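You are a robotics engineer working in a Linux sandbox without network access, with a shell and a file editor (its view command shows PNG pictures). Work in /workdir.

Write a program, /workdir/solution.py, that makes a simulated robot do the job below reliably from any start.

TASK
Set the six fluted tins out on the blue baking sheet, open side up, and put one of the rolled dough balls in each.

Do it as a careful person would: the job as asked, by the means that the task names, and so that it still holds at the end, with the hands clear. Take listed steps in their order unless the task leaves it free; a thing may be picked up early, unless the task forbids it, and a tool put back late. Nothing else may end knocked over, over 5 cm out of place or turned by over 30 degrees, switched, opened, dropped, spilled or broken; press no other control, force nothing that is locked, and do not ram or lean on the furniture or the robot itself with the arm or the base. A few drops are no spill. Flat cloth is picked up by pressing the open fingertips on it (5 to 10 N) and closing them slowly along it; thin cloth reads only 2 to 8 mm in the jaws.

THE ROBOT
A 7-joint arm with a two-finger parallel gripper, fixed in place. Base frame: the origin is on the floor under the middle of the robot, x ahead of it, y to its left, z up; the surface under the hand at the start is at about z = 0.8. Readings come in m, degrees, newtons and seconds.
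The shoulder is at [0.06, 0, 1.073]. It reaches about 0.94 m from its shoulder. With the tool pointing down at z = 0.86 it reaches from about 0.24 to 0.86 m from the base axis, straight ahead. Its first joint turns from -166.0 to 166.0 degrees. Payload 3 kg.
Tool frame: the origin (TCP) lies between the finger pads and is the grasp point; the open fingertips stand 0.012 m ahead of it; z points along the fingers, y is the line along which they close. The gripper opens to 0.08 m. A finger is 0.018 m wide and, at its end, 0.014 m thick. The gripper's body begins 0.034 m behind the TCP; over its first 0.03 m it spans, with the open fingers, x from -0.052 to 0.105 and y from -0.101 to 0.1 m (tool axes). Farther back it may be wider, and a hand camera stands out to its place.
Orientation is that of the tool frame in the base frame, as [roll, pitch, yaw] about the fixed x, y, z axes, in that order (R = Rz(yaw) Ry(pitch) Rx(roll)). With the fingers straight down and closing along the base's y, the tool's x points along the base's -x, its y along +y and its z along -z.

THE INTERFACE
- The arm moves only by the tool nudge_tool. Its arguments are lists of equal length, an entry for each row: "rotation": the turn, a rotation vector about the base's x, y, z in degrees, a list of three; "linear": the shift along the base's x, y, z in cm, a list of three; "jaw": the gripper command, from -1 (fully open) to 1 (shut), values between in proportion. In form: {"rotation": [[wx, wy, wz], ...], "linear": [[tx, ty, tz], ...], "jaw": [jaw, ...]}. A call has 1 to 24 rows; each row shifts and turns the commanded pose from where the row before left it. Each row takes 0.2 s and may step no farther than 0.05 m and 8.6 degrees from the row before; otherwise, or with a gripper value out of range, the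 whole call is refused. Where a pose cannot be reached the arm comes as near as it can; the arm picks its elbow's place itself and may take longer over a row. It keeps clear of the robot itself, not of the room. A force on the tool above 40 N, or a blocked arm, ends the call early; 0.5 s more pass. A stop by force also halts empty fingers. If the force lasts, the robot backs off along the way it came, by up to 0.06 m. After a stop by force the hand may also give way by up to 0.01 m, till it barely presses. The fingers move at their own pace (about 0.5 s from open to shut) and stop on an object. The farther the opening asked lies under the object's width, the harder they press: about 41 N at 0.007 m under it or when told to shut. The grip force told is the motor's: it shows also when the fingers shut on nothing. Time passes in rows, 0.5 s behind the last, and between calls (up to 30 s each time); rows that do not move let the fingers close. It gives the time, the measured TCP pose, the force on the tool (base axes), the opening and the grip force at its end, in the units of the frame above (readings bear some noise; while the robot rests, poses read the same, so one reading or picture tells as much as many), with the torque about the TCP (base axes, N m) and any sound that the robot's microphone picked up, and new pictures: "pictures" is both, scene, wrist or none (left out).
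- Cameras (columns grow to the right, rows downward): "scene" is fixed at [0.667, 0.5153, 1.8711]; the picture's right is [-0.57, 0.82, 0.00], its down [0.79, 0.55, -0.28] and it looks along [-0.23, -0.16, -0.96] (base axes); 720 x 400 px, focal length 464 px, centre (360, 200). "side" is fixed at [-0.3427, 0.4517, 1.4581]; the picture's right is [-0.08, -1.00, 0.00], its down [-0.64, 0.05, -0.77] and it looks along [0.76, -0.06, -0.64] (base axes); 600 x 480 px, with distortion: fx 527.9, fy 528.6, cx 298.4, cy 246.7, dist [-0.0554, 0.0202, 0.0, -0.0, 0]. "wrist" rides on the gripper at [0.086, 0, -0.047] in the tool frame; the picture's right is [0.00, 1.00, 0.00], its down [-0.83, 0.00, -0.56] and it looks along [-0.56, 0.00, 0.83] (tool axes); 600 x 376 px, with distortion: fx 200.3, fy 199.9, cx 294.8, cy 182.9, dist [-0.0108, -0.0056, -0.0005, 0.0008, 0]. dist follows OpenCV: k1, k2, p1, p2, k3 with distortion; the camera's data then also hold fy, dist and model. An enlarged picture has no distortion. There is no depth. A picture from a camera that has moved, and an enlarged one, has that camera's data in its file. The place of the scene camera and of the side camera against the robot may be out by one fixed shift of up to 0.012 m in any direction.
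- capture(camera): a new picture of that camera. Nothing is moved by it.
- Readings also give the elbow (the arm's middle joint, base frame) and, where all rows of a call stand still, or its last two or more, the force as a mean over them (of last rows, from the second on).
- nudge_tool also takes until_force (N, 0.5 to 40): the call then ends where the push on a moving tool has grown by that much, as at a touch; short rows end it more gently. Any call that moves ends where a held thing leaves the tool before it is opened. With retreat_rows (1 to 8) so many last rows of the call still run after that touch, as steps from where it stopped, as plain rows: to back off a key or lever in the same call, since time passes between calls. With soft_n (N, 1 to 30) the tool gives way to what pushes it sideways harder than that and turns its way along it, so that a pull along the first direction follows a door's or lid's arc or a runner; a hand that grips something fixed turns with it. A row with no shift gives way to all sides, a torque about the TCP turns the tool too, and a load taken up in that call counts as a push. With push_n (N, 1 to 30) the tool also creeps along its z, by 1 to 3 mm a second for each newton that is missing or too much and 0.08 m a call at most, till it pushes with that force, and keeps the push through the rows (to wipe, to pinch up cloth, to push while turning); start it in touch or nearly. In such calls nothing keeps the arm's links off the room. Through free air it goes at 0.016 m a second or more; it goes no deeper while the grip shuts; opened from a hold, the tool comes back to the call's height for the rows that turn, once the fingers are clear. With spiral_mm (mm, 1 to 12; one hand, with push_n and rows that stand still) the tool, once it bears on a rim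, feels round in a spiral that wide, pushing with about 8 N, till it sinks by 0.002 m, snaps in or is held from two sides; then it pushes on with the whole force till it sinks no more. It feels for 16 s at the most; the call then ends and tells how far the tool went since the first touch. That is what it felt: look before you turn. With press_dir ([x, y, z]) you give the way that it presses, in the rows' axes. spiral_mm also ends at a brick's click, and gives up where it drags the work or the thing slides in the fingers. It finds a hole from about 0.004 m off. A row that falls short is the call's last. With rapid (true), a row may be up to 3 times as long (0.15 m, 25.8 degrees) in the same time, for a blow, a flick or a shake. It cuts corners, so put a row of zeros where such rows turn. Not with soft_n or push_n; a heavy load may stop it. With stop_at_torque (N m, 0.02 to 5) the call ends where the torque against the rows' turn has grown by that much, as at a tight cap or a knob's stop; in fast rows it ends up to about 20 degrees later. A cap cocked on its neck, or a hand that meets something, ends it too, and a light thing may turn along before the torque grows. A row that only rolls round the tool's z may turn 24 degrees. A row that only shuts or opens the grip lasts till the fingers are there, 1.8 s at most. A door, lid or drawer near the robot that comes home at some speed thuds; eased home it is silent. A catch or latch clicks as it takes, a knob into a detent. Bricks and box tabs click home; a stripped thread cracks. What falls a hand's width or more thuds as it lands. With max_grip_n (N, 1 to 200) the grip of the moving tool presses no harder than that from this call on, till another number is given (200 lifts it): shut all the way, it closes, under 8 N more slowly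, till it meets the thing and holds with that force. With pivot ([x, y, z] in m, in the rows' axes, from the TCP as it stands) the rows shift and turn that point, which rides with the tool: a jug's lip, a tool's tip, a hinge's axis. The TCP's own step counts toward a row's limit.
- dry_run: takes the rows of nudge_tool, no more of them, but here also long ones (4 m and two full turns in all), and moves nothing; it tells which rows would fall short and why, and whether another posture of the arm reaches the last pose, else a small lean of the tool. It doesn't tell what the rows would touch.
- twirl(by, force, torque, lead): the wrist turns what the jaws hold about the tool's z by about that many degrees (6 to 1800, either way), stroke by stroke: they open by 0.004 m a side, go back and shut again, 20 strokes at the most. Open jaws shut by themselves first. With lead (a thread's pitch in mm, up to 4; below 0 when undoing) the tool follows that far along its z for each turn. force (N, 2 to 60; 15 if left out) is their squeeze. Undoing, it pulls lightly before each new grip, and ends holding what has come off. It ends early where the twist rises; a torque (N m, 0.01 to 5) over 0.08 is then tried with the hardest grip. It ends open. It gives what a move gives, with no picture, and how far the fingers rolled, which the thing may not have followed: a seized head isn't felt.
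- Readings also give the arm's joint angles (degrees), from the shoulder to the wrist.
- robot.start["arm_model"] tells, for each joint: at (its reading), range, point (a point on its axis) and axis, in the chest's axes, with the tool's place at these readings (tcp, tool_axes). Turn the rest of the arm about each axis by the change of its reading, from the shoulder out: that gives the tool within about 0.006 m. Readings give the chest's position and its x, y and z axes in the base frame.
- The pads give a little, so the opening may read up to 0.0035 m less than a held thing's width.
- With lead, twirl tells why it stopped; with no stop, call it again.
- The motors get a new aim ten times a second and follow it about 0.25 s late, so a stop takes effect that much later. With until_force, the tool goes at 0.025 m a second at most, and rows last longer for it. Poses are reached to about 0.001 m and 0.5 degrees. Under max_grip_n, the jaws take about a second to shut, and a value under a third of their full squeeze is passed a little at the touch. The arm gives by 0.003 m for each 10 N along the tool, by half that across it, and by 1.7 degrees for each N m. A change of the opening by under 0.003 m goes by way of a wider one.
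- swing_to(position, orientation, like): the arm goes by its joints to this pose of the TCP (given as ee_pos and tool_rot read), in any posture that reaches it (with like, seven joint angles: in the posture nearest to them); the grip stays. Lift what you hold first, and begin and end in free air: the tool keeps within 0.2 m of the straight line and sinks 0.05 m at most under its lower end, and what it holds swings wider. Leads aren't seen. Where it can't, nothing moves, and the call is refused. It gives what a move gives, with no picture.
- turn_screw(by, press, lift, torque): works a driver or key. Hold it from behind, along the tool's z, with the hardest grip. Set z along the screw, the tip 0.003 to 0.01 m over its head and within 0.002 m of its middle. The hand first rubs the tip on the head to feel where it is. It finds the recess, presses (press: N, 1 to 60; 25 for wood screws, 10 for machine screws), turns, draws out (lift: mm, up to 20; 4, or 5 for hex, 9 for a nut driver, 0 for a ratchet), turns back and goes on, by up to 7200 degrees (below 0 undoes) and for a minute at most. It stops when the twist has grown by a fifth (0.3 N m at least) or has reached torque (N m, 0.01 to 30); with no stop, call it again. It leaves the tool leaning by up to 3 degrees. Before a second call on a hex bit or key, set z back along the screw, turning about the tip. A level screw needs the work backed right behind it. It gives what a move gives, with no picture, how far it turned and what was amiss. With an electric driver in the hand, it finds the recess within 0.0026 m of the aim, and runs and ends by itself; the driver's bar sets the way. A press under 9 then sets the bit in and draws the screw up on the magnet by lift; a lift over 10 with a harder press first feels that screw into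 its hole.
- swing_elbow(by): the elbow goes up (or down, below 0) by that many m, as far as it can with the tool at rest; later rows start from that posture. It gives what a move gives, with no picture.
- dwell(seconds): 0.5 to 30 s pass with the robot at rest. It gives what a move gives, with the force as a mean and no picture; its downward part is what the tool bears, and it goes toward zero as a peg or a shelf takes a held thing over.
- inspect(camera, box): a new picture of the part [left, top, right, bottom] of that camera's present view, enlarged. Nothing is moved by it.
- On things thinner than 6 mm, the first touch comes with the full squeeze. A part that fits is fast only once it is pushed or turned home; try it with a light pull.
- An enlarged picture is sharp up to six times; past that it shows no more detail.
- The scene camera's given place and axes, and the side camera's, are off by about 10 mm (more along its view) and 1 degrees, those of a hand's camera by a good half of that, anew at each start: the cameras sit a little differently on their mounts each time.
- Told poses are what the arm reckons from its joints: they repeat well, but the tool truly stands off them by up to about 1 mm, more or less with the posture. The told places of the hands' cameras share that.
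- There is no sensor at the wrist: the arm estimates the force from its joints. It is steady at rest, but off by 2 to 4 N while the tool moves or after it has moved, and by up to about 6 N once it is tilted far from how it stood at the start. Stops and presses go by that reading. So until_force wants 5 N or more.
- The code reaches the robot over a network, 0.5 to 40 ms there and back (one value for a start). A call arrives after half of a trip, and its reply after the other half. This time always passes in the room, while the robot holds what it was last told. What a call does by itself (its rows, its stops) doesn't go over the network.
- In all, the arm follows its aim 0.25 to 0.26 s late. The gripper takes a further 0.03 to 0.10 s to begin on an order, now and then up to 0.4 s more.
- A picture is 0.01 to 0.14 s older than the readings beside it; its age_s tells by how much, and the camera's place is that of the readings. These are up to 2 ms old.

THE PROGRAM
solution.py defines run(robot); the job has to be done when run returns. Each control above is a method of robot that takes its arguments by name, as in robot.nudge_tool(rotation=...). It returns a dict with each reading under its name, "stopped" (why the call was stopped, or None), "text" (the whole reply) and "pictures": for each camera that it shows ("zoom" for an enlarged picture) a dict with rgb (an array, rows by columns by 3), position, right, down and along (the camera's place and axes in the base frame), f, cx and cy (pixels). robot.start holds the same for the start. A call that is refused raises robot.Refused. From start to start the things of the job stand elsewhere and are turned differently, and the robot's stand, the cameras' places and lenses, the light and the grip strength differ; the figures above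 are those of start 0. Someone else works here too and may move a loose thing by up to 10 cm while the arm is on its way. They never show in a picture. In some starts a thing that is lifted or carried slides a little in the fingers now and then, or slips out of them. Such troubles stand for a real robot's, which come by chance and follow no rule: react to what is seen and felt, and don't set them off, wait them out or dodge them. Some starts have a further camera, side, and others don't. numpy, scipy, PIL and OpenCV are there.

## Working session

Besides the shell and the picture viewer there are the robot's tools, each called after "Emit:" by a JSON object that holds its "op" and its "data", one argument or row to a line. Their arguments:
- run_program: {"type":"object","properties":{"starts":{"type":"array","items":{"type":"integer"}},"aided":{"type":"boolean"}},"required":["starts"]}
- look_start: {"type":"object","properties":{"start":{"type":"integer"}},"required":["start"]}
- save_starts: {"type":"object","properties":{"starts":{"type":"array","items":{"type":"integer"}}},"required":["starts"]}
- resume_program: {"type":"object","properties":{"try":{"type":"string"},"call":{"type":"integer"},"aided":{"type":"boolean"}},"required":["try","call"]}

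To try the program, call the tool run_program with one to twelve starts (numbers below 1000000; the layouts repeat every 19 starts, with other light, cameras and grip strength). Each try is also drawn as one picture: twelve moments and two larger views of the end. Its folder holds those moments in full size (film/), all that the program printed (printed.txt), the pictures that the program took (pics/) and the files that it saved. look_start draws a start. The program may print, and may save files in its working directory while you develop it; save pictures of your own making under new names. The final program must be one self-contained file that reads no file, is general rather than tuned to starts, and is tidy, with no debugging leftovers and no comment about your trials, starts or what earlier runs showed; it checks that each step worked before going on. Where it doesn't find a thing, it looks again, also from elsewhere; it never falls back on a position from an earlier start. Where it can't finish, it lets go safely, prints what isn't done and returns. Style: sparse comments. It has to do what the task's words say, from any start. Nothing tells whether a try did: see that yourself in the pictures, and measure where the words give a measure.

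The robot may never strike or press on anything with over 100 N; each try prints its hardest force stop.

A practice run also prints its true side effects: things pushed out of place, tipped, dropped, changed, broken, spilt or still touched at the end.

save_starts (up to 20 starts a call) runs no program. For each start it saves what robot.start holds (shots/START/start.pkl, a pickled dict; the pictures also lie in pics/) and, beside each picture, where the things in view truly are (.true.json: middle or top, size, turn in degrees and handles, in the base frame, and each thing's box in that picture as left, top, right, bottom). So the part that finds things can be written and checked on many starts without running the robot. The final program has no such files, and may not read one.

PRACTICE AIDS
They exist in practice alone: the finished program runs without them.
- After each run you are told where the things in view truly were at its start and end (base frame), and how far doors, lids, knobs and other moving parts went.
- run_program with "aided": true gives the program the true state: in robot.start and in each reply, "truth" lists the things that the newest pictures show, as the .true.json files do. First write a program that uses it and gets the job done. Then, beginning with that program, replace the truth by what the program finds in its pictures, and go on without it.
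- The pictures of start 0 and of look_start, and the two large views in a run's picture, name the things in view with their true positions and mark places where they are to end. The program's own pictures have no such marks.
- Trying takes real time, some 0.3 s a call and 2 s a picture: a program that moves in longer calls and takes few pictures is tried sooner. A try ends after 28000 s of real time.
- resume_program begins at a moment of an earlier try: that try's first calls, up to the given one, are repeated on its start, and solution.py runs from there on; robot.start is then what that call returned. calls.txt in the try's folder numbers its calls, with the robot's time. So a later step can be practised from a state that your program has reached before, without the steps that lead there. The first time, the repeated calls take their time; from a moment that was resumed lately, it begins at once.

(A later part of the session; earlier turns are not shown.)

View /workdir/tmp/scene0.png

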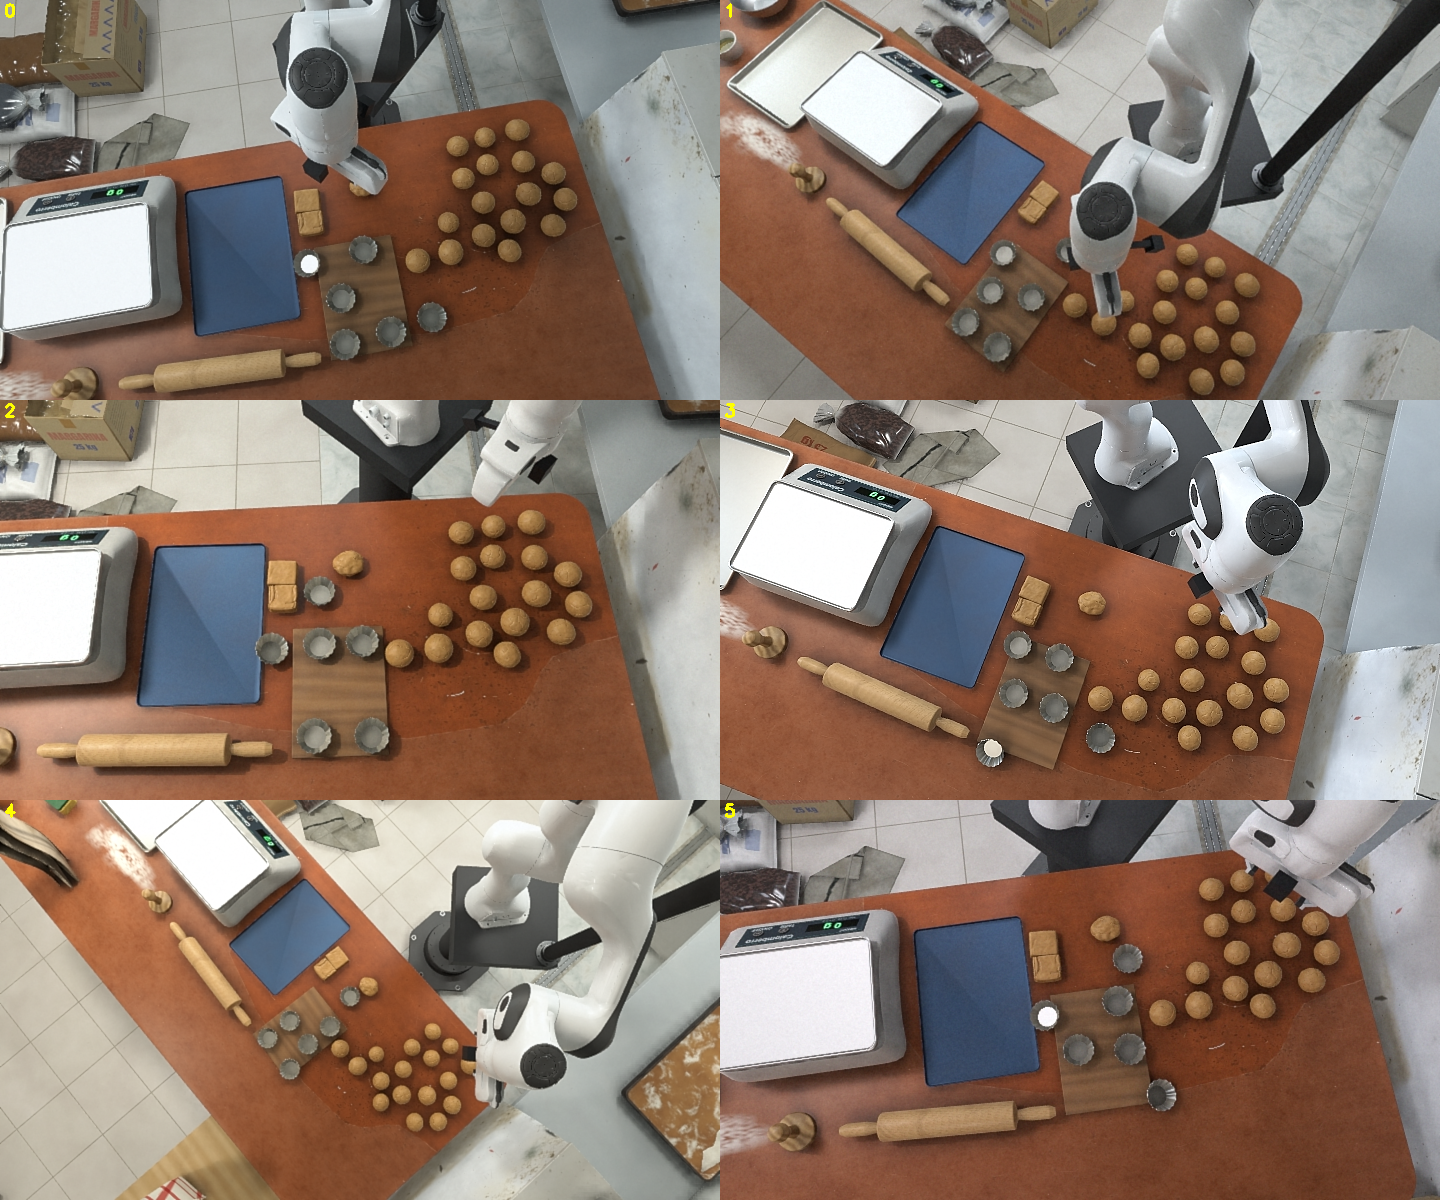

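View /workdir/tmp/scene1.png

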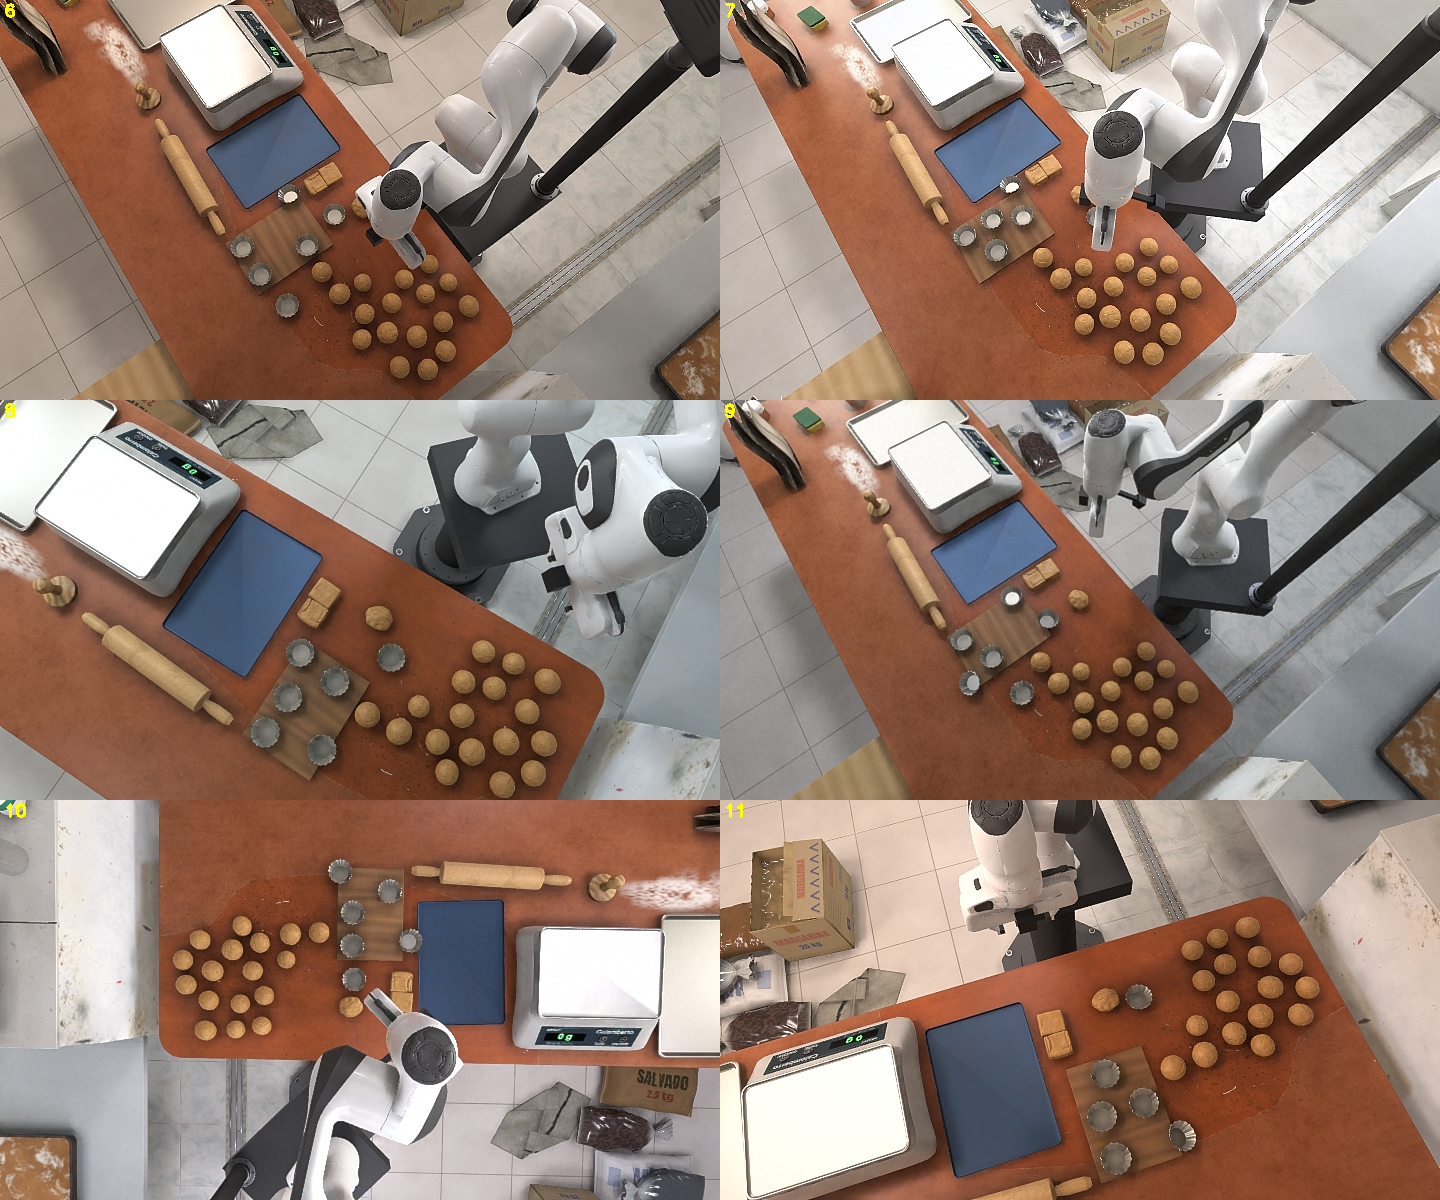

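View /workdir/tmp/scene2.png

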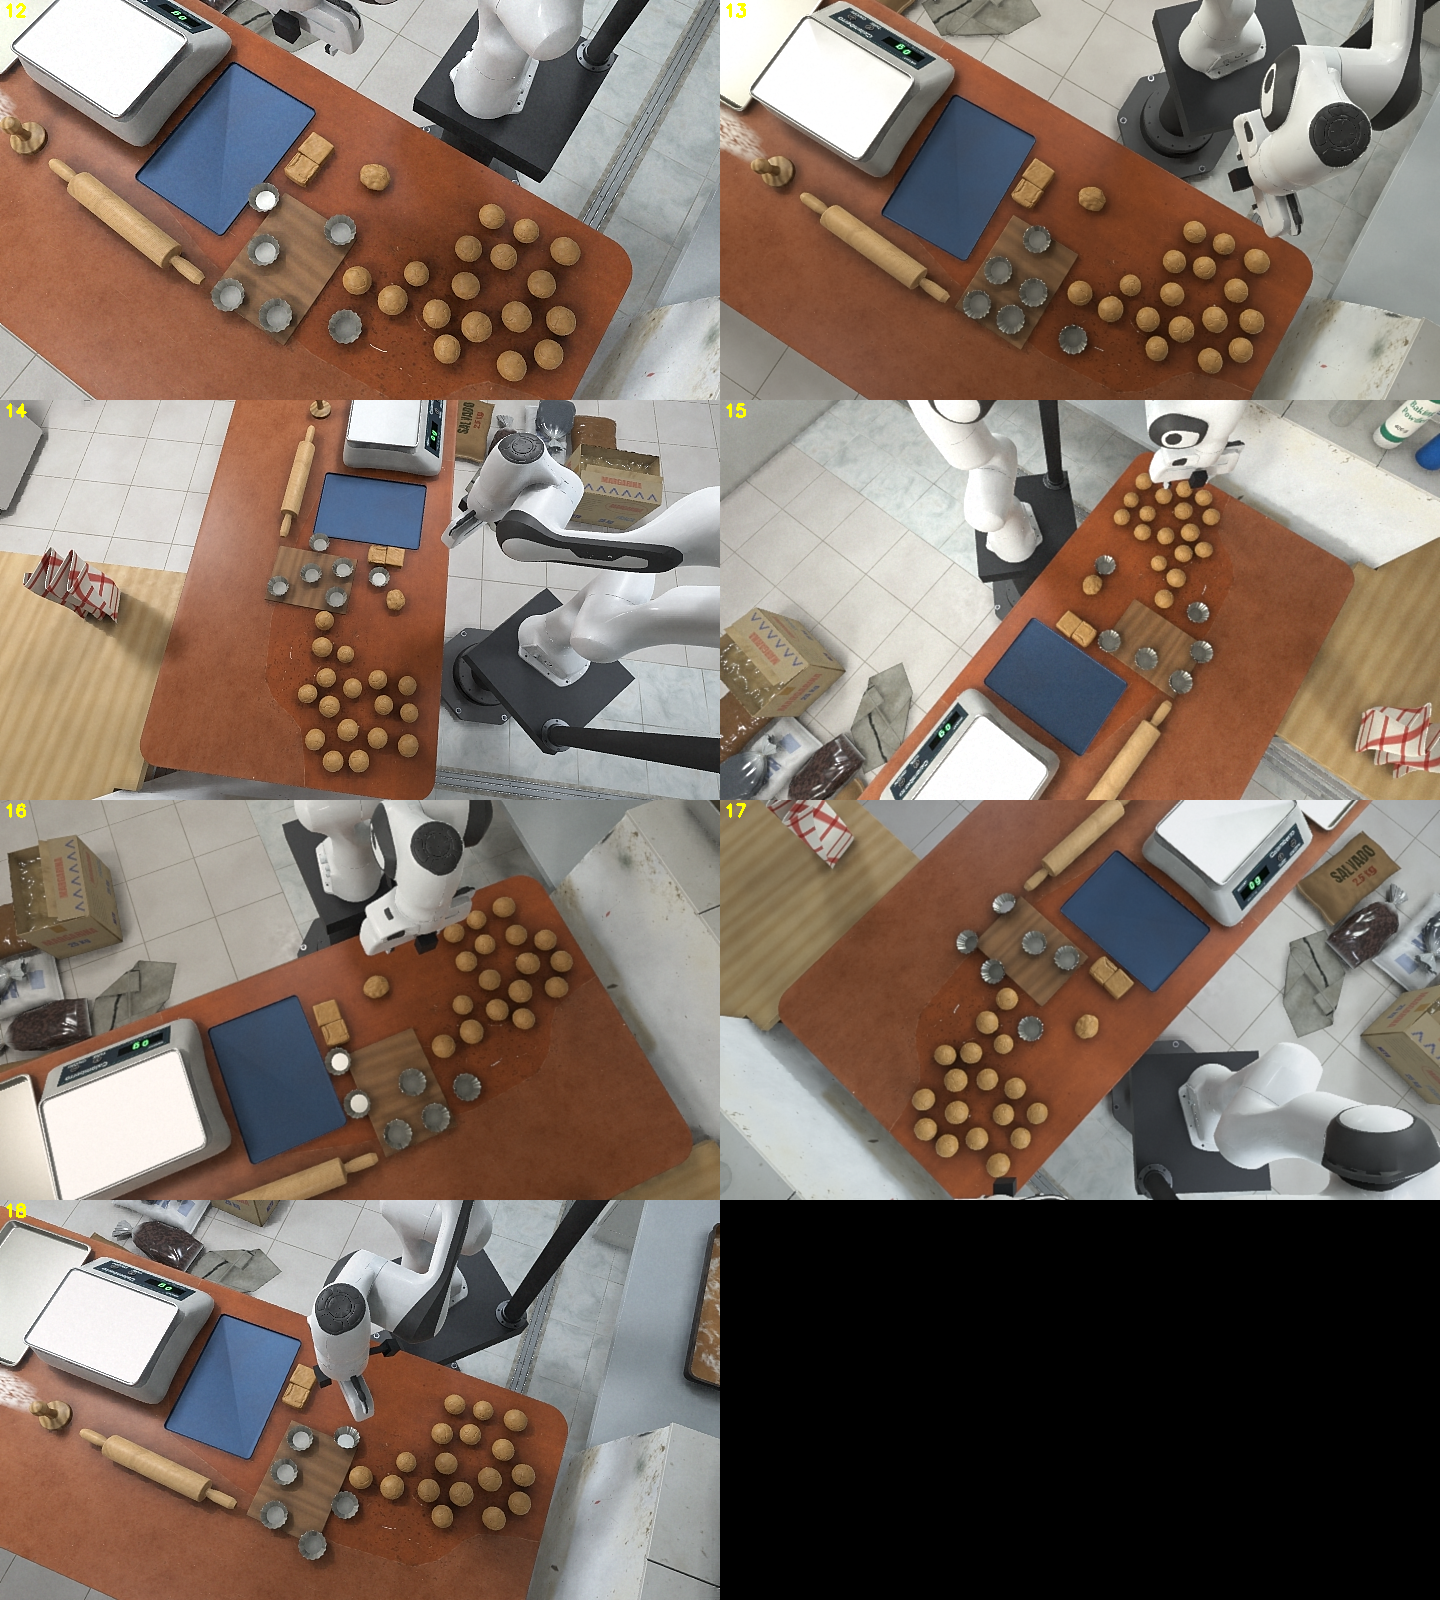

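```bash
cd /workdir; python3 -c "
import json,pickle,numpy as np
for s in range(19):
    d=pickle.load(open(f'shots/{s}/start.pkl','rb'))
    T={}
    for c in ['scene','side','wrist']:
        try: t=json.load(open(f'shots/{s}/pics/000_{c}.true.json'))['things']
        except: continue
        for x in t: T[(x['name'],tuple(x['centre']))]=x
    print('---',s,d['ee_pos'],d['tool_rot'],d['joint angles'],d['chest position'],list(d['pictures']))
    print('  scene',d['pictures']['scene']['position'],d['pictures']['scene']['f'],d['pictures']['scene']['rgb'].shape,d['pictures']['scene'].get('dist'), 'wrist f',d['pictures']['wrist']['f'],d['pictures']['wrist']['rgb'].shape)
    for k,x in T.items():
        if x['name']=='dough ball': continue
        print('  ',x['name'],x['centre'],'r=%.2f'%np.hypot(x['centre'][0]-0.06,x['centre'][1]),x.get('size'),x.get('yaw'),x.get('tilt'),x.get('foot_top_z'))
    print('  balls',[x['centre'][:2] for x in T.values() if x['name']=='dough ball'])
"
```

```text
--- 0 [0.4572, 0.3229, 1.1078] [180.0, 0.0, -179.9] [38.1, -7.7, 1.0, 121.9, 0.1, 65.7, 38.9] [0.0001, 0.0001, 1.0729] ['scene', 'wrist', 'side']
  scene [0.667  0.5153 1.8711] 463.7 (400, 720, 3) None wrist f 200.3 (376, 600, 3)
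   blue baking sheet [0.672, 0.191, 0.804] r=0.64 [0.235, 0.34, 0.009] -45.0 0 [0.8, 0.809]
   fluted tin [0.544, 0.627, 0.812] r=0.79 [0.062, 0.062, 0.023] -129.0 0 [0.8, 0.823]
   fluted tin [0.605, 0.336, 0.816] r=0.64 [0.062, 0.062, 0.023] 158.0 13 [0.796, 0.836]
   fluted tin [0.509, 0.421, 0.82] r=0.62 [0.062, 0.062, 0.023] 163.0 0 [0.808, 0.831]
   fluted tin [0.625, 0.443, 0.82] r=0.72 [0.062, 0.062, 0.023] -45.0 0 [0.808, 0.831]
   fluted tin [0.621, 0.571, 0.82] r=0.80 [0.062, 0.062, 0.023] -45.0 0 [0.808, 0.831]
   fluted tin [0.698, 0.506, 0.82] r=0.81 [0.062, 0.062, 0.023] 134.0 0 [0.808, 0.831]
  balls [[0.319, 0.694], [0.323, 0.627], [0.399, 0.587], [0.458, 0.536], [0.211, 0.746], [0.255, 0.666], [0.343, 0.545], [0.139, 0.741], [0.176, 0.663]]
--- 1 [0.3699, 0.3987, 1.0893] [-179.8, -0.1, 179.7] [51.1, -8.0, 1.0, 124.9, 0.1, 63.2, 52.4] [0.0, 0.0001, 1.0731] ['scene', 'wrist', 'side']
  scene [0.4225 0.569  1.8662] 439.4 (400, 720, 3) None wrist f 200.3 (376, 600, 3)
   blue baking sheet [0.636, 0.085, 0.804] r=0.58 [0.235, 0.34, 0.009] -45.0 0 [0.8, 0.809]
   fluted tin [0.415, 0.296, 0.812] r=0.46 [0.062, 0.062, 0.023] -87.0 0 [0.8, 0.823]
   fluted tin [0.573, 0.276, 0.82] r=0.58 [0.062, 0.062, 0.023] -74.0 0 [0.808, 0.831]
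   fluted tin [0.519, 0.394, 0.82] r=0.60 [0.062, 0.062, 0.023] 68.0 0 [0.808, 0.831]
   fluted tin [0.612, 0.362, 0.82] r=0.66 [0.062, 0.062, 0.023] -46.0 0 [0.808, 0.831]
   fluted tin [0.61, 0.49, 0.82] r=0.74 [0.062, 0.062, 0.023] -46.0 0 [0.808, 0.831]
   fluted tin [0.675, 0.423, 0.82] r=0.75 [0.062, 0.062, 0.023] -46.0 0 [0.808, 0.831]
  balls [[0.284, 0.588], [0.287, 0.521], [0.364, 0.481], [0.423, 0.43], [0.175, 0.64], [0.219, 0.56], [0.307, 0.439], [0.103, 0.635], [0.141, 0.557]]
--- 2 [0.3996, -0.1954, 1.059] [-180.0, 0.0, -180.0] [-12.0, -27.8, -16.9, 147.4, -9.0, 59.7, -22.5] [0.0, 0.0, 1.0731] ['scene', 'wrist', 'side']
  scene [ 0.5499 -0.7415  1.8322] 531.5 (400, 720, 3) None wrist f 200.3 (376, 600, 3)
   blue baking sheet [0.091, -0.699, 0.804] r=0.70 [0.235, 0.34, 0.009] -137.0 0 [0.8, 0.809]
   fluted tin [0.361, -0.525, 0.82] r=0.61 [0.062, 0.062, 0.023] -136.0 0 [0.808, 0.831]
   fluted tin [0.238, -0.653, 0.816] r=0.68 [0.062, 0.062, 0.023] 136.0 13 [0.797, 0.835]
   fluted tin [0.302, -0.584, 0.82] r=0.63 [0.062, 0.062, 0.023] 50.0 0 [0.808, 0.831]
   fluted tin [0.224, -0.502, 0.812] r=0.53 [0.062, 0.062, 0.023] 132.0 0 [0.8, 0.823]
   fluted tin [0.492, -0.647, 0.82] r=0.78 [0.062, 0.062, 0.023] -69.0 0 [0.808, 0.831]
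   fluted tin [0.414, -0.717, 0.82] r=0.80 [0.062, 0.062, 0.023] -136.0 0 [0.808, 0.831]
  balls [[0.588, -0.355], [0.521, -0.358], [0.481, -0.434], [0.43, -0.493], [0.64, -0.246], [0.56, -0.29], [0.439, -0.378], [0.635, -0.174], [0.557, -0.212]]
--- 3 [0.134, 0.4454, 1.0813] [-180.0, 0.0, 180.0] [76.8, -17.0, 3.5, 135.5, 1.2, 61.4, 79.6] [-0.0001, -0.0, 1.073] ['scene', 'wrist', 'side']
  scene [0.4315 0.5414 1.8906] 470.2 (400, 720, 3) None wrist f 200.3 (376, 600, 3)
   blue baking sheet [0.601, 0.191, 0.804] r=0.57 [0.235, 0.34, 0.009] -45.0 0 [0.8, 0.809]
   fluted tin [0.424, 0.61, 0.812] r=0.71 [0.062, 0.062, 0.023] -34.0 0 [0.8, 0.823]
   fluted tin [0.431, 0.415, 0.82] r=0.56 [0.062, 0.062, 0.023] 111.0 0 [0.808, 0.831]
   fluted tin [0.488, 0.509, 0.82] r=0.67 [0.062, 0.062, 0.023] -45.0 0 [0.808, 0.831]
   fluted tin [0.554, 0.443, 0.82] r=0.66 [0.062, 0.062, 0.023] -45.0 0 [0.808, 0.831]
   fluted tin [0.503, 0.348, 0.82] r=0.56 [0.062, 0.062, 0.023] 176.0 0 [0.808, 0.831]
   fluted tin [0.649, 0.533, 0.818] r=0.79 [0.062, 0.062, 0.023] -173.0 21 [0.792, 0.845]
  balls [[0.249, 0.694], [0.252, 0.627], [0.328, 0.587], [0.387, 0.536], [0.14, 0.746], [0.184, 0.666], [0.272, 0.545], [0.068, 0.741], [0.106, 0.663]]
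--- 4 [0.1851, 0.5072, 1.0829] [180.0, 0.0, -179.9] [75.9, -4.8, 0.2, 122.4, 0.0, 62.4, 76.1] [-0.0001, -0.0001, 1.0731] ['scene', 'wrist', 'side']
  scene [0.46   0.4695 1.8923] 330.7 (400, 720, 3) None wrist f 200.3 (376, 600, 3)
   blue baking sheet [0.72, 0.18, 0.804] r=0.68 [0.235, 0.34, 0.009] -44.0 0 [0.8, 0.809]
   fluted tin [0.565, 0.468, 0.82] r=0.69 [0.062, 0.062, 0.023] -48.0 0 [0.808, 0.831]
   fluted tin [0.508, 0.367, 0.812] r=0.58 [0.062, 0.062, 0.023] -50.0 0 [0.8, 0.823]
   fluted tin [0.63, 0.527, 0.82] r=0.78 [0.062, 0.062, 0.023] -48.0 0 [0.808, 0.831]
   fluted tin [0.693, 0.458, 0.82] r=0.78 [0.062, 0.062, 0.023] -48.0 0 [0.808, 0.831]
   fluted tin [0.681, 0.608, 0.82] r=0.87 [0.062, 0.062, 0.023] 50.0 0 [0.808, 0.831]
   fluted tin [0.758, 0.517, 0.82] r=0.87 [0.062, 0.062, 0.023] -48.0 0 [0.808, 0.831]
  balls [[0.39, 0.694], [0.393, 0.627], [0.469, 0.587], [0.529, 0.536], [0.281, 0.747], [0.325, 0.666], [0.413, 0.545], [0.209, 0.741], [0.247, 0.663]]
--- 5 [0.1394, 0.5199, 1.0963] [180.0, -0.1, 180.0] [78.1, -4.7, 3.1, 120.3, 0.3, 64.4, 81.0] [-0.0001, -0.0001, 1.073] ['scene', 'wrist', 'side']
  scene [0.6183 0.4654 1.8534] 503.3 (400, 720, 3) None wrist f 200.3 (376, 600, 3)
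   blue baking sheet [0.562, 0.167, 0.804] r=0.53 [0.235, 0.34, 0.009] -45.0 0 [0.8, 0.809]
   fluted tin [0.39, 0.412, 0.82] r=0.53 [0.062, 0.062, 0.023] -45.0 0 [0.808, 0.831]
   fluted tin [0.502, 0.311, 0.816] r=0.54 [0.062, 0.062, 0.023] -63.0 14 [0.795, 0.837]
   fluted tin [0.301, 0.374, 0.812] r=0.44 [0.062, 0.062, 0.023] -160.0 0 [0.8, 0.823]
   fluted tin [0.519, 0.407, 0.82] r=0.61 [0.062, 0.062, 0.023] -45.0 0 [0.808, 0.831]
   fluted tin [0.493, 0.591, 0.817] r=0.73 [0.062, 0.062, 0.023] -159.0 16 [0.795, 0.839]
   fluted tin [0.455, 0.489, 0.82] r=0.63 [0.062, 0.062, 0.023] -27.0 0 [0.808, 0.831]
  balls [[0.213, 0.658], [0.217, 0.592], [0.293, 0.551], [0.352, 0.5], [0.104, 0.711], [0.149, 0.63], [0.236, 0.51], [0.032, 0.705], [0.07, 0.628]]
--- 6 [0.4035, 0.0751, 1.1172] [-180.0, 0.0, -180.0] [10.1, -37.3, 1.9, 146.7, 1.2, 70.6, 11.2] [0.0, -0.0001, 1.073] ['scene', 'wrist', 'side']
  scene [0.6466 0.2794 2.1922] 499.7 (400, 720, 3) None wrist f 200.3 (376, 600, 3)
   blue baking sheet [0.46, -0.39, 0.804] r=0.56 [0.235, 0.34, 0.009] -90.0 0 [0.8, 0.809]
   fluted tin [0.544, -0.079, 0.82] r=0.49 [0.062, 0.062, 0.023] 166.0 0 [0.808, 0.831]
   fluted tin [0.43, -0.111, 0.812] r=0.39 [0.062, 0.062, 0.023] 124.0 0 [0.8, 0.823]
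   fluted tin [0.503, -0.234, 0.817] r=0.50 [0.062, 0.062, 0.023] 137.0 15 [0.794, 0.84]
   fluted tin [0.679, 0.026, 0.812] r=0.62 [0.062, 0.062, 0.023] 6.0 0 [0.8, 0.823]
   fluted tin [0.693, -0.085, 0.82] r=0.64 [0.062, 0.062, 0.023] -90.0 0 [0.808, 0.831]
   fluted tin [0.693, -0.179, 0.82] r=0.66 [0.062, 0.062, 0.023] -90.0 0 [0.808, 0.831]
  balls [[0.566, 0.215], [0.522, 0.165], [0.547, 0.083], [0.553, 0.005], [0.527, 0.329], [0.501, 0.241], [0.478, 0.093], [0.472, 0.376], [0.443, 0.294]]
--- 7 [0.3062, 0.4209, 1.1183] [180.0, 0.0, -180.0] [59.6, -12.2, 0.1, 125.2, 0.0, 67.0, 59.7] [-0.0001, -0.0001, 1.0731] ['scene', 'wrist', 'side']
  scene [0.3166 0.6958 1.829 ] 374.4 (400, 720, 3) None wrist f 200.3 (376, 600, 3)
   blue baking sheet [0.666, 0.126, 0.804] r=0.62 [0.235, 0.34, 0.009] -43.0 0 [0.8, 0.809]
   fluted tin [0.323, 0.324, 0.812] r=0.42 [0.062, 0.062, 0.023] 121.0 0 [0.8, 0.823]
   fluted tin [0.593, 0.26, 0.816] r=0.59 [0.062, 0.062, 0.023] -71.0 12 [0.796, 0.836]
   fluted tin [0.588, 0.465, 0.82] r=0.70 [0.062, 0.062, 0.023] -13.0 0 [0.808, 0.831]
   fluted tin [0.622, 0.375, 0.82] r=0.68 [0.062, 0.062, 0.023] -46.0 0 [0.808, 0.831]
   fluted tin [0.537, 0.353, 0.82] r=0.59 [0.062, 0.062, 0.023] 135.0 0 [0.808, 0.831]
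   fluted tin [0.685, 0.436, 0.82] r=0.76 [0.062, 0.062, 0.023] -46.0 0 [0.808, 0.831]
  balls [[0.319, 0.623], [0.323, 0.557], [0.399, 0.516], [0.458, 0.465], [0.21, 0.676], [0.255, 0.595], [0.342, 0.475], [0.138, 0.67], [0.176, 0.592]]
--- 8 [0.1269, 0.3565, 1.1245] [179.9, 0.0, 180.0] [77.9, -35.4, 1.3, 144.4, 0.8, 70.9, 78.6] [-0.0001, -0.0, 1.073] ['scene', 'wrist', 'side']
  scene [0.5041 0.464  1.9004] 466.2 (400, 720, 3) None wrist f 200.3 (376, 600, 3)
   blue baking sheet [0.707, 0.156, 0.804] r=0.67 [0.235, 0.34, 0.009] -45.0 0 [0.8, 0.809]
   fluted tin [0.546, 0.413, 0.82] r=0.64 [0.062, 0.062, 0.023] -37.0 0 [0.808, 0.831]
   fluted tin [0.411, 0.391, 0.812] r=0.53 [0.062, 0.062, 0.023] -50.0 0 [0.8, 0.823]
   fluted tin [0.607, 0.332, 0.82] r=0.64 [0.062, 0.062, 0.023] -145.0 0 [0.808, 0.831]
   fluted tin [0.654, 0.422, 0.82] r=0.73 [0.062, 0.062, 0.023] -46.0 0 [0.808, 0.831]
   fluted tin [0.606, 0.548, 0.82] r=0.77 [0.062, 0.062, 0.023] 114.0 0 [0.808, 0.831]
   fluted tin [0.717, 0.483, 0.82] r=0.82 [0.062, 0.062, 0.023] -46.0 0 [0.808, 0.831]
  balls [[0.355, 0.658], [0.358, 0.592], [0.434, 0.551], [0.493, 0.5], [0.246, 0.711], [0.29, 0.63], [0.378, 0.51], [0.174, 0.705], [0.212, 0.628]]
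--- 9 [0.3805, 0.1477, 1.0467] [180.0, 0.0, 179.9] [23.5, -33.6, 1.2, 154.7, 0.8, 58.9, 24.1] [0.0001, -0.0, 1.073] ['scene', 'wrist', 'side']
  scene [0.3589 0.7217 1.8317] 373.8 (400, 720, 3) None wrist f 200.3 (376, 600, 3)
   blue baking sheet [0.707, 0.156, 0.804] r=0.67 [0.235, 0.34, 0.009] -45.0 0 [0.8, 0.809]
   fluted tin [0.495, 0.374, 0.816] r=0.57 [0.062, 0.062, 0.023] 74.0 14 [0.795, 0.837]
   fluted tin [0.614, 0.318, 0.82] r=0.64 [0.062, 0.062, 0.023] -67.0 0 [0.808, 0.831]
   fluted tin [0.629, 0.506, 0.82] r=0.76 [0.062, 0.062, 0.023] 134.0 0 [0.808, 0.831]
   fluted tin [0.527, 0.59, 0.812] r=0.75 [0.062, 0.062, 0.023] 144.0 0 [0.8, 0.823]
   fluted tin [0.67, 0.583, 0.818] r=0.84 [0.062, 0.062, 0.023] -43.0 20 [0.796, 0.84]
   fluted tin [0.723, 0.47, 0.82] r=0.81 [0.062, 0.062, 0.023] -45.0 0 [0.808, 0.831]
  balls [[0.355, 0.658], [0.358, 0.592], [0.434, 0.551], [0.493, 0.5], [0.246, 0.711], [0.29, 0.63], [0.378, 0.51], [0.174, 0.705], [0.212, 0.628]]
--- 10 [0.4766, 0.1936, 1.1312] [-180.0, 0.0, -179.9] [22.9, -17.5, 1.9, 128.6, 0.6, 69.0, 24.4] [0.0001, -0.0, 1.073] ['scene', 'wrist', 'side']
  scene [0.4849 0.3129 1.9115] 399.4 (400, 720, 3) None wrist f 200.3 (376, 600, 3)
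   blue baking sheet [0.714, 0.172, 0.804] r=0.68 [0.235, 0.34, 0.009] -43.0 0 [0.8, 0.809]
   fluted tin [0.532, 0.412, 0.82] r=0.63 [0.062, 0.062, 0.023] -45.0 0 [0.808, 0.831]
   fluted tin [0.653, 0.313, 0.817] r=0.67 [0.062, 0.062, 0.023] -40.0 8 [0.801, 0.833]
   fluted tin [0.594, 0.474, 0.82] r=0.71 [0.062, 0.062, 0.023] -45.0 0 [0.808, 0.831]
   fluted tin [0.473, 0.343, 0.812] r=0.54 [0.062, 0.062, 0.023] -67.0 0 [0.8, 0.823]
   fluted tin [0.646, 0.575, 0.82] r=0.82 [0.062, 0.062, 0.023] 22.0 0 [0.808, 0.831]
   fluted tin [0.704, 0.445, 0.82] r=0.78 [0.062, 0.062, 0.023] 179.0 0 [0.808, 0.831]
  balls [[0.355, 0.658], [0.358, 0.592], [0.434, 0.551], [0.493, 0.5], [0.246, 0.711], [0.29, 0.63], [0.378, 0.51], [0.174, 0.705], [0.212, 0.628]]
--- 11 [0.4052, -0.1182, 1.084] [180.0, -0.1, -180.0] [-17.7, -33.4, -1.1, 148.9, -0.7, 64.5, -18.3] [0.0, -0.0001, 1.073] ['scene', 'wrist', 'side']
  scene [ 0.8893 -0.1511  1.8415] 467.2 (400, 720, 3) None wrist f 200.3 (376, 600, 3)
   blue baking sheet [0.61, -0.29, 0.804] r=0.62 [0.235, 0.34, 0.009] -90.0 0 [0.8, 0.809]
   fluted tin [0.522, 0.091, 0.812] r=0.47 [0.062, 0.062, 0.023] 80.0 0 [0.8, 0.823]
   fluted tin [0.671, -0.043, 0.82] r=0.61 [0.062, 0.062, 0.023] 75.0 0 [0.808, 0.831]
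   fluted tin [0.755, 0.015, 0.82] r=0.70 [0.062, 0.062, 0.023] -90.0 0 [0.808, 0.831]
   fluted tin [0.755, -0.079, 0.82] r=0.70 [0.062, 0.062, 0.023] -90.0 0 [0.808, 0.831]
   fluted tin [0.843, 0.063, 0.818] r=0.79 [0.062, 0.062, 0.023] -12.0 22 [0.794, 0.843]
   fluted tin [0.843, -0.079, 0.82] r=0.79 [0.062, 0.062, 0.023] -90.0 0 [0.808, 0.831]
  balls [[0.716, 0.315], [0.672, 0.265], [0.697, 0.183], [0.703, 0.105], [0.677, 0.429], [0.651, 0.341], [0.628, 0.193], [0.622, 0.476], [0.593, 0.394]]
--- 12 [0.3589, -0.2454, 1.1229] [-180.0, -0.2, 180.0] [-30.4, -30.9, -7.7, 141.0, -4.4, 69.9, -35.5] [-0.0, 0.0001, 1.0732] ['scene', 'wrist', 'side']
  scene [0.7489 0.1356 1.8487] 542.2 (400, 720, 3) None wrist f 200.3 (376, 600, 3)
   blue baking sheet [0.51, -0.39, 0.804] r=0.60 [0.235, 0.34, 0.009] -90.0 0 [0.8, 0.809]
   fluted tin [0.687, 0.035, 0.812] r=0.63 [0.062, 0.062, 0.023] 15.0 0 [0.8, 0.823]
   fluted tin [0.539, -0.077, 0.82] r=0.49 [0.062, 0.062, 0.023] -179.0 0 [0.808, 0.831]
   fluted tin [0.566, -0.247, 0.812] r=0.56 [0.062, 0.062, 0.023] -24.0 0 [0.8, 0.823]
   fluted tin [0.655, -0.179, 0.82] r=0.62 [0.062, 0.062, 0.023] -90.0 0 [0.808, 0.831]
   fluted tin [0.743, -0.085, 0.82] r=0.69 [0.062, 0.062, 0.023] -90.0 0 [0.808, 0.831]
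   fluted tin [0.762, -0.183, 0.82] r=0.73 [0.062, 0.062, 0.023] 28.0 0 [0.808, 0.831]
  balls [[0.616, 0.215], [0.572, 0.165], [0.597, 0.083], [0.603, 0.005], [0.577, 0.329], [0.551, 0.241], [0.528, 0.093], [0.522, 0.376], [0.493, 0.294]]
--- 13 [0.1943, 0.4076, 1.1111] [-179.9, 0.0, -179.9] [70.9, -22.3, 0.8, 135.9, 0.3, 66.5, 71.4] [0.0001, -0.0, 1.0732] ['scene', 'wrist', 'side']
  scene [0.5002 0.4876 1.9062] 471.5 (400, 720, 3) None wrist f 200.3 (376, 600, 3)
   blue baking sheet [0.742, 0.203, 0.804] r=0.71 [0.235, 0.34, 0.009] -42.0 0 [0.8, 0.809]
   fluted tin [0.567, 0.63, 0.812] r=0.81 [0.062, 0.062, 0.023] 35.0 0 [0.8, 0.823]
   fluted tin [0.595, 0.395, 0.82] r=0.67 [0.062, 0.062, 0.023] 70.0 0 [0.808, 0.831]
   fluted tin [0.629, 0.509, 0.82] r=0.76 [0.062, 0.062, 0.023] -45.0 0 [0.808, 0.831]
   fluted tin [0.696, 0.443, 0.82] r=0.78 [0.062, 0.062, 0.023] -45.0 0 [0.808, 0.831]
   fluted tin [0.691, 0.555, 0.82] r=0.84 [0.062, 0.062, 0.023] -134.0 0 [0.808, 0.831]
   fluted tin [0.758, 0.505, 0.82] r=0.86 [0.062, 0.062, 0.023] -45.0 0 [0.808, 0.831]
  balls [[0.39, 0.694], [0.393, 0.627], [0.469, 0.587], [0.529, 0.536], [0.281, 0.747], [0.325, 0.666], [0.413, 0.545], [0.209, 0.741], [0.247, 0.663]]
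--- 14 [0.3947, 0.1032, 1.0644] [-180.0, 0.0, -179.9] [19.3, -35.4, -2.1, 153.3, -1.4, 62.1, 18.2] [0.0, 0.0001, 1.0728] ['scene', 'wrist', 'side']
  scene [0.2231 0.5709 1.8539] 365.1 (400, 720, 3) None wrist f 200.3 (376, 600, 3)
   blue baking sheet [0.701, 0.164, 0.804] r=0.66 [0.235, 0.34, 0.009] -47.0 0 [0.8, 0.809]
   fluted tin [0.527, 0.431, 0.82] r=0.64 [0.062, 0.062, 0.023] -49.0 0 [0.808, 0.831]
   fluted tin [0.589, 0.36, 0.82] r=0.64 [0.062, 0.062, 0.023] -49.0 0 [0.808, 0.831]
   fluted tin [0.704, 0.365, 0.812] r=0.74 [0.062, 0.062, 0.023] -43.0 0 [0.8, 0.823]
   fluted tin [0.5, 0.29, 0.812] r=0.53 [0.062, 0.062, 0.023] -57.0 0 [0.8, 0.823]
   fluted tin [0.66, 0.547, 0.82] r=0.81 [0.062, 0.062, 0.023] -49.0 0 [0.808, 0.831]
   fluted tin [0.634, 0.446, 0.82] r=0.73 [0.062, 0.062, 0.023] -111.0 0 [0.808, 0.831]
  balls [[0.354, 0.659], [0.358, 0.592], [0.434, 0.552], [0.493, 0.501], [0.246, 0.711], [0.29, 0.631], [0.378, 0.51], [0.174, 0.705], [0.211, 0.628]]
--- 15 [0.123, 0.482, 1.061] [-179.9, -0.1, -180.0] [76.2, -9.8, 6.1, 131.2, 1.3, 58.6, 81.6] [-0.0001, 0.0, 1.0731] ['scene', 'wrist', 'side']
  scene [0.6245 0.151  1.8315] 360.2 (400, 720, 3) None wrist f 200.3 (376, 600, 3)
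   blue baking sheet [0.543, 0.076, 0.804] r=0.49 [0.235, 0.34, 0.009] -44.0 0 [0.8, 0.809]
   fluted tin [0.219, 0.274, 0.812] r=0.32 [0.062, 0.062, 0.023] 37.0 0 [0.8, 0.823]
   fluted tin [0.453, 0.244, 0.82] r=0.46 [0.062, 0.062, 0.023] -133.0 0 [0.808, 0.831]
   fluted tin [0.409, 0.517, 0.812] r=0.62 [0.062, 0.062, 0.023] 170.0 0 [0.8, 0.823]
   fluted tin [0.519, 0.337, 0.82] r=0.57 [0.062, 0.062, 0.023] -45.0 0 [0.808, 0.831]
   fluted tin [0.524, 0.494, 0.82] r=0.68 [0.062, 0.062, 0.023] 43.0 0 [0.808, 0.831]
   fluted tin [0.595, 0.417, 0.82] r=0.68 [0.062, 0.062, 0.023] 95.0 0 [0.808, 0.831]
  balls [[0.213, 0.588], [0.217, 0.521], [0.293, 0.481], [0.352, 0.43], [0.104, 0.64], [0.149, 0.56], [0.236, 0.439], [0.032, 0.635], [0.07, 0.557]]
--- 16 [0.4164, -0.0264, 1.0854] [180.0, 0.0, 180.0] [-2.9, -35.0, -1.2, 149.9, -0.8, 65.1, -3.6] [-0.0001, 0.0001, 1.0731] ['scene', 'wrist', 'side']
  scene [ 0.7086 -0.2399  1.8659] 438.0 (400, 720, 3) None wrist f 200.3 (376, 600, 3)
   blue baking sheet [0.51, -0.39, 0.804] r=0.60 [0.235, 0.34, 0.009] -90.0 0 [0.8, 0.809]
   fluted tin [0.651, -0.101, 0.82] r=0.60 [0.062, 0.062, 0.023] -21.0 0 [0.808, 0.831]
   fluted tin [0.54, -0.239, 0.816] r=0.54 [0.062, 0.062, 0.023] 95.0 13 [0.797, 0.835]
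   fluted tin [0.71, 0.012, 0.812] r=0.65 [0.062, 0.062, 0.023] -115.0 0 [0.8, 0.823]
   fluted tin [0.647, -0.235, 0.817] r=0.63 [0.062, 0.062, 0.023] 91.0 15 [0.797, 0.836]
   fluted tin [0.743, -0.085, 0.82] r=0.69 [0.062, 0.062, 0.023] -90.0 0 [0.808, 0.831]
   fluted tin [0.743, -0.179, 0.82] r=0.71 [0.062, 0.062, 0.023] -90.0 0 [0.808, 0.831]
  balls [[0.616, 0.215], [0.572, 0.165], [0.597, 0.083], [0.603, 0.005], [0.577, 0.329], [0.551, 0.241], [0.528, 0.093], [0.522, 0.376], [0.493, 0.294]]
--- 17 [-0.0854, 0.4771, 1.1163] [-179.9, 0.0, -180.0] [51.2, -16.8, 51.2, 122.9, 14.0, 68.5, 95.9] [0.0001, -0.0, 1.0731] ['scene', 'wrist', 'side']
  scene [0.1526 0.3493 1.8928] 422.1 (400, 720, 3) None wrist f 200.3 (376, 600, 3)
   blue baking sheet [0.52, 0.193, 0.804] r=0.50 [0.235, 0.34, 0.009] -44.0 0 [0.8, 0.809]
   fluted tin [0.237, 0.476, 0.812] r=0.51 [0.062, 0.062, 0.023] -74.0 0 [0.8, 0.823]
   fluted tin [0.417, 0.377, 0.82] r=0.52 [0.062, 0.062, 0.023] -45.0 0 [0.808, 0.831]
   fluted tin [0.39, 0.568, 0.816] r=0.66 [0.062, 0.062, 0.023] -152.0 13 [0.796, 0.836]
   fluted tin [0.46, 0.46, 0.82] r=0.61 [0.062, 0.062, 0.023] -89.0 0 [0.808, 0.831]
   fluted tin [0.469, 0.633, 0.818] r=0.75 [0.062, 0.062, 0.023] -9.0 18 [0.795, 0.84]
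   fluted tin [0.568, 0.536, 0.818] r=0.74 [0.062, 0.062, 0.023] 32.0 21 [0.794, 0.842]
  balls [[0.178, 0.694], [0.181, 0.627], [0.257, 0.587], [0.316, 0.536], [0.069, 0.746], [0.113, 0.666], [0.201, 0.545], [-0.003, 0.741], [0.035, 0.663]]
--- 18 [0.3908, 0.2705, 1.0681] [-180.0, 0.0, -179.7] [38.3, -20.6, 0.9, 140.9, 0.3, 59.7, 38.7] [-0.0003, -0.0001, 1.073] ['scene', 'wrist', 'side']
  scene [0.4942 0.5246 1.8689] 443.6 (400, 720, 3) None wrist f 200.3 (376, 600, 3)
   blue baking sheet [0.62, 0.08, 0.804] r=0.57 [0.235, 0.34, 0.009] -44.0 0 [0.8, 0.809]
   fluted tin [0.417, 0.331, 0.818] r=0.49 [0.062, 0.062, 0.023] -160.0 20 [0.793, 0.843]
   fluted tin [0.519, 0.285, 0.82] r=0.54 [0.062, 0.062, 0.023] -47.0 0 [0.808, 0.831]
   fluted tin [0.482, 0.474, 0.812] r=0.63 [0.062, 0.062, 0.023] -116.0 0 [0.8, 0.823]
   fluted tin [0.583, 0.346, 0.82] r=0.63 [0.062, 0.062, 0.023] -47.0 0 [0.808, 0.831]
   fluted tin [0.584, 0.526, 0.82] r=0.74 [0.062, 0.062, 0.023] 71.0 0 [0.808, 0.831]
   fluted tin [0.64, 0.429, 0.82] r=0.72 [0.062, 0.062, 0.023] 142.0 0 [0.808, 0.831]
  balls [[0.284, 0.588], [0.287, 0.521], [0.363, 0.481], [0.423, 0.43], [0.175, 0.64], [0.219, 0.56], [0.307, 0.439], [0.103, 0.635], [0.141, 0.557]]
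```

```bash
cd /workdir; cat > base.py <<'E'
import numpy as np, cv2, pickle
from scipy.spatial.transform import Rotation as Rot
def pose(r):
    return np.array(r['ee_pos']), Rot.from_euler('xyz', r['tool_rot'], degrees=True).as_matrix()
def down(yaw, tilt=0):
    # yaw: direction (deg) in which the camera looks
    return Rot.from_euler('z', yaw, degrees=True).as_matrix() @ Rot.from_euler('y', -tilt, degrees=True).as_matrix() @ np.diag([-1.,1,-1])
def rows(p0,R0,p1,R1,step=0.045,ang=8):
    d=np.array(p1)-p0; w=Rot.from_matrix(R1@R0.T).as_rotvec(degrees=True)
    n=int(max(1,np.ceil(np.linalg.norm(d)/step),np.ceil(np.linalg.norm(w)/ang)))
    return [list(w/n)]*n,[list(d*100/n)]*n
class A:
    def __init__(s,robot): s.r=robot; s.last=robot.start; s.jaw=-1
    def go(s,p,R,step=0.045,**k):
        p0,R0=pose(s.last); w,l=rows(p0,R0,p,R,step)
        while w:
            s.last=s.r.nudge_tool(rotation=w[:24],linear=l[:24],jaw=[s.jaw]*len(w[:24]),**k); w=w[24:]; l=l[24:]
        return s.last
    def grip(s,j,n=1,**k):
        s.jaw=j
        s.last=s.r.nudge_tool(rotation=[[0,0,0]]*n,linear=[[0,0,0]]*n,jaw=[j]*n,**k); return s.last
E
cat base.py > solution.py; cat >> solution.py <<'E'
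def run(robot):
    a=A(robot)
    print([m for m in dir(robot) if not m.startswith('_')])
    print(robot.start.keys())
    T=robot.start['truth']; print(type(T), T if not isinstance(T,list) else T[:2])
    r=robot.inspect(camera='side',box=[260,0,440,120]); print(r.keys(), r['text']); print({k:(v.shape if k=='rgb' else v) for k,v in r['pictures']['zoom'].items()})
    r=robot.inspect(camera='scene',box=[280,220,460,370]); print({k:(v.shape if k=='rgb' else v) for k,v in r['pictures']['zoom'].items()})
    r=robot.inspect(camera='wrist',box=[100,180,500,376]); print({k:(v.shape if k=='rgb' else v) for k,v in r['pictures']['zoom'].items()})
    r=a.go([0.55,0.40,0.95],down(45),pictures='wrist'); print(r['text']); print(r.keys())
    r=robot.inspect(camera='wrist',box=[150,60,450,300])
    r=robot.dry_run(rotation=[[0,0,0]]*2,linear=[[10,10,-10],[10,10,0]],jaw=[-1,-1]); print(r)
    r=a.go([0.509,0.421,0.88],down(45),pictures='wrist'); print(r['text'])
    r=robot.inspect(camera='wrist',box=[150,60,450,300])
    r=a.go([0.509,0.421,0.90],down(135),pictures='both'); print(r['text'])
    r=robot.capture(camera='side'); print(r['text'])
    r=robot.inspect(camera='side',box=[180,60,400,260])
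    r=a.go([0.40,0.45,0.93],down(135),pictures='wrist'); print(r['text'])
    r=robot.inspect(camera='wrist',box=[100,0,500,300])
    r=a.go([0.62,0.25,1.0],down(45),pictures='none')
    r=a.go([0.62,0.25,1.0],down(-45),pictures='wrist'); print(r['text'])
    r=robot.inspect(camera='side',box=[250,20,600,260])
E
```

```text
(no output)
```

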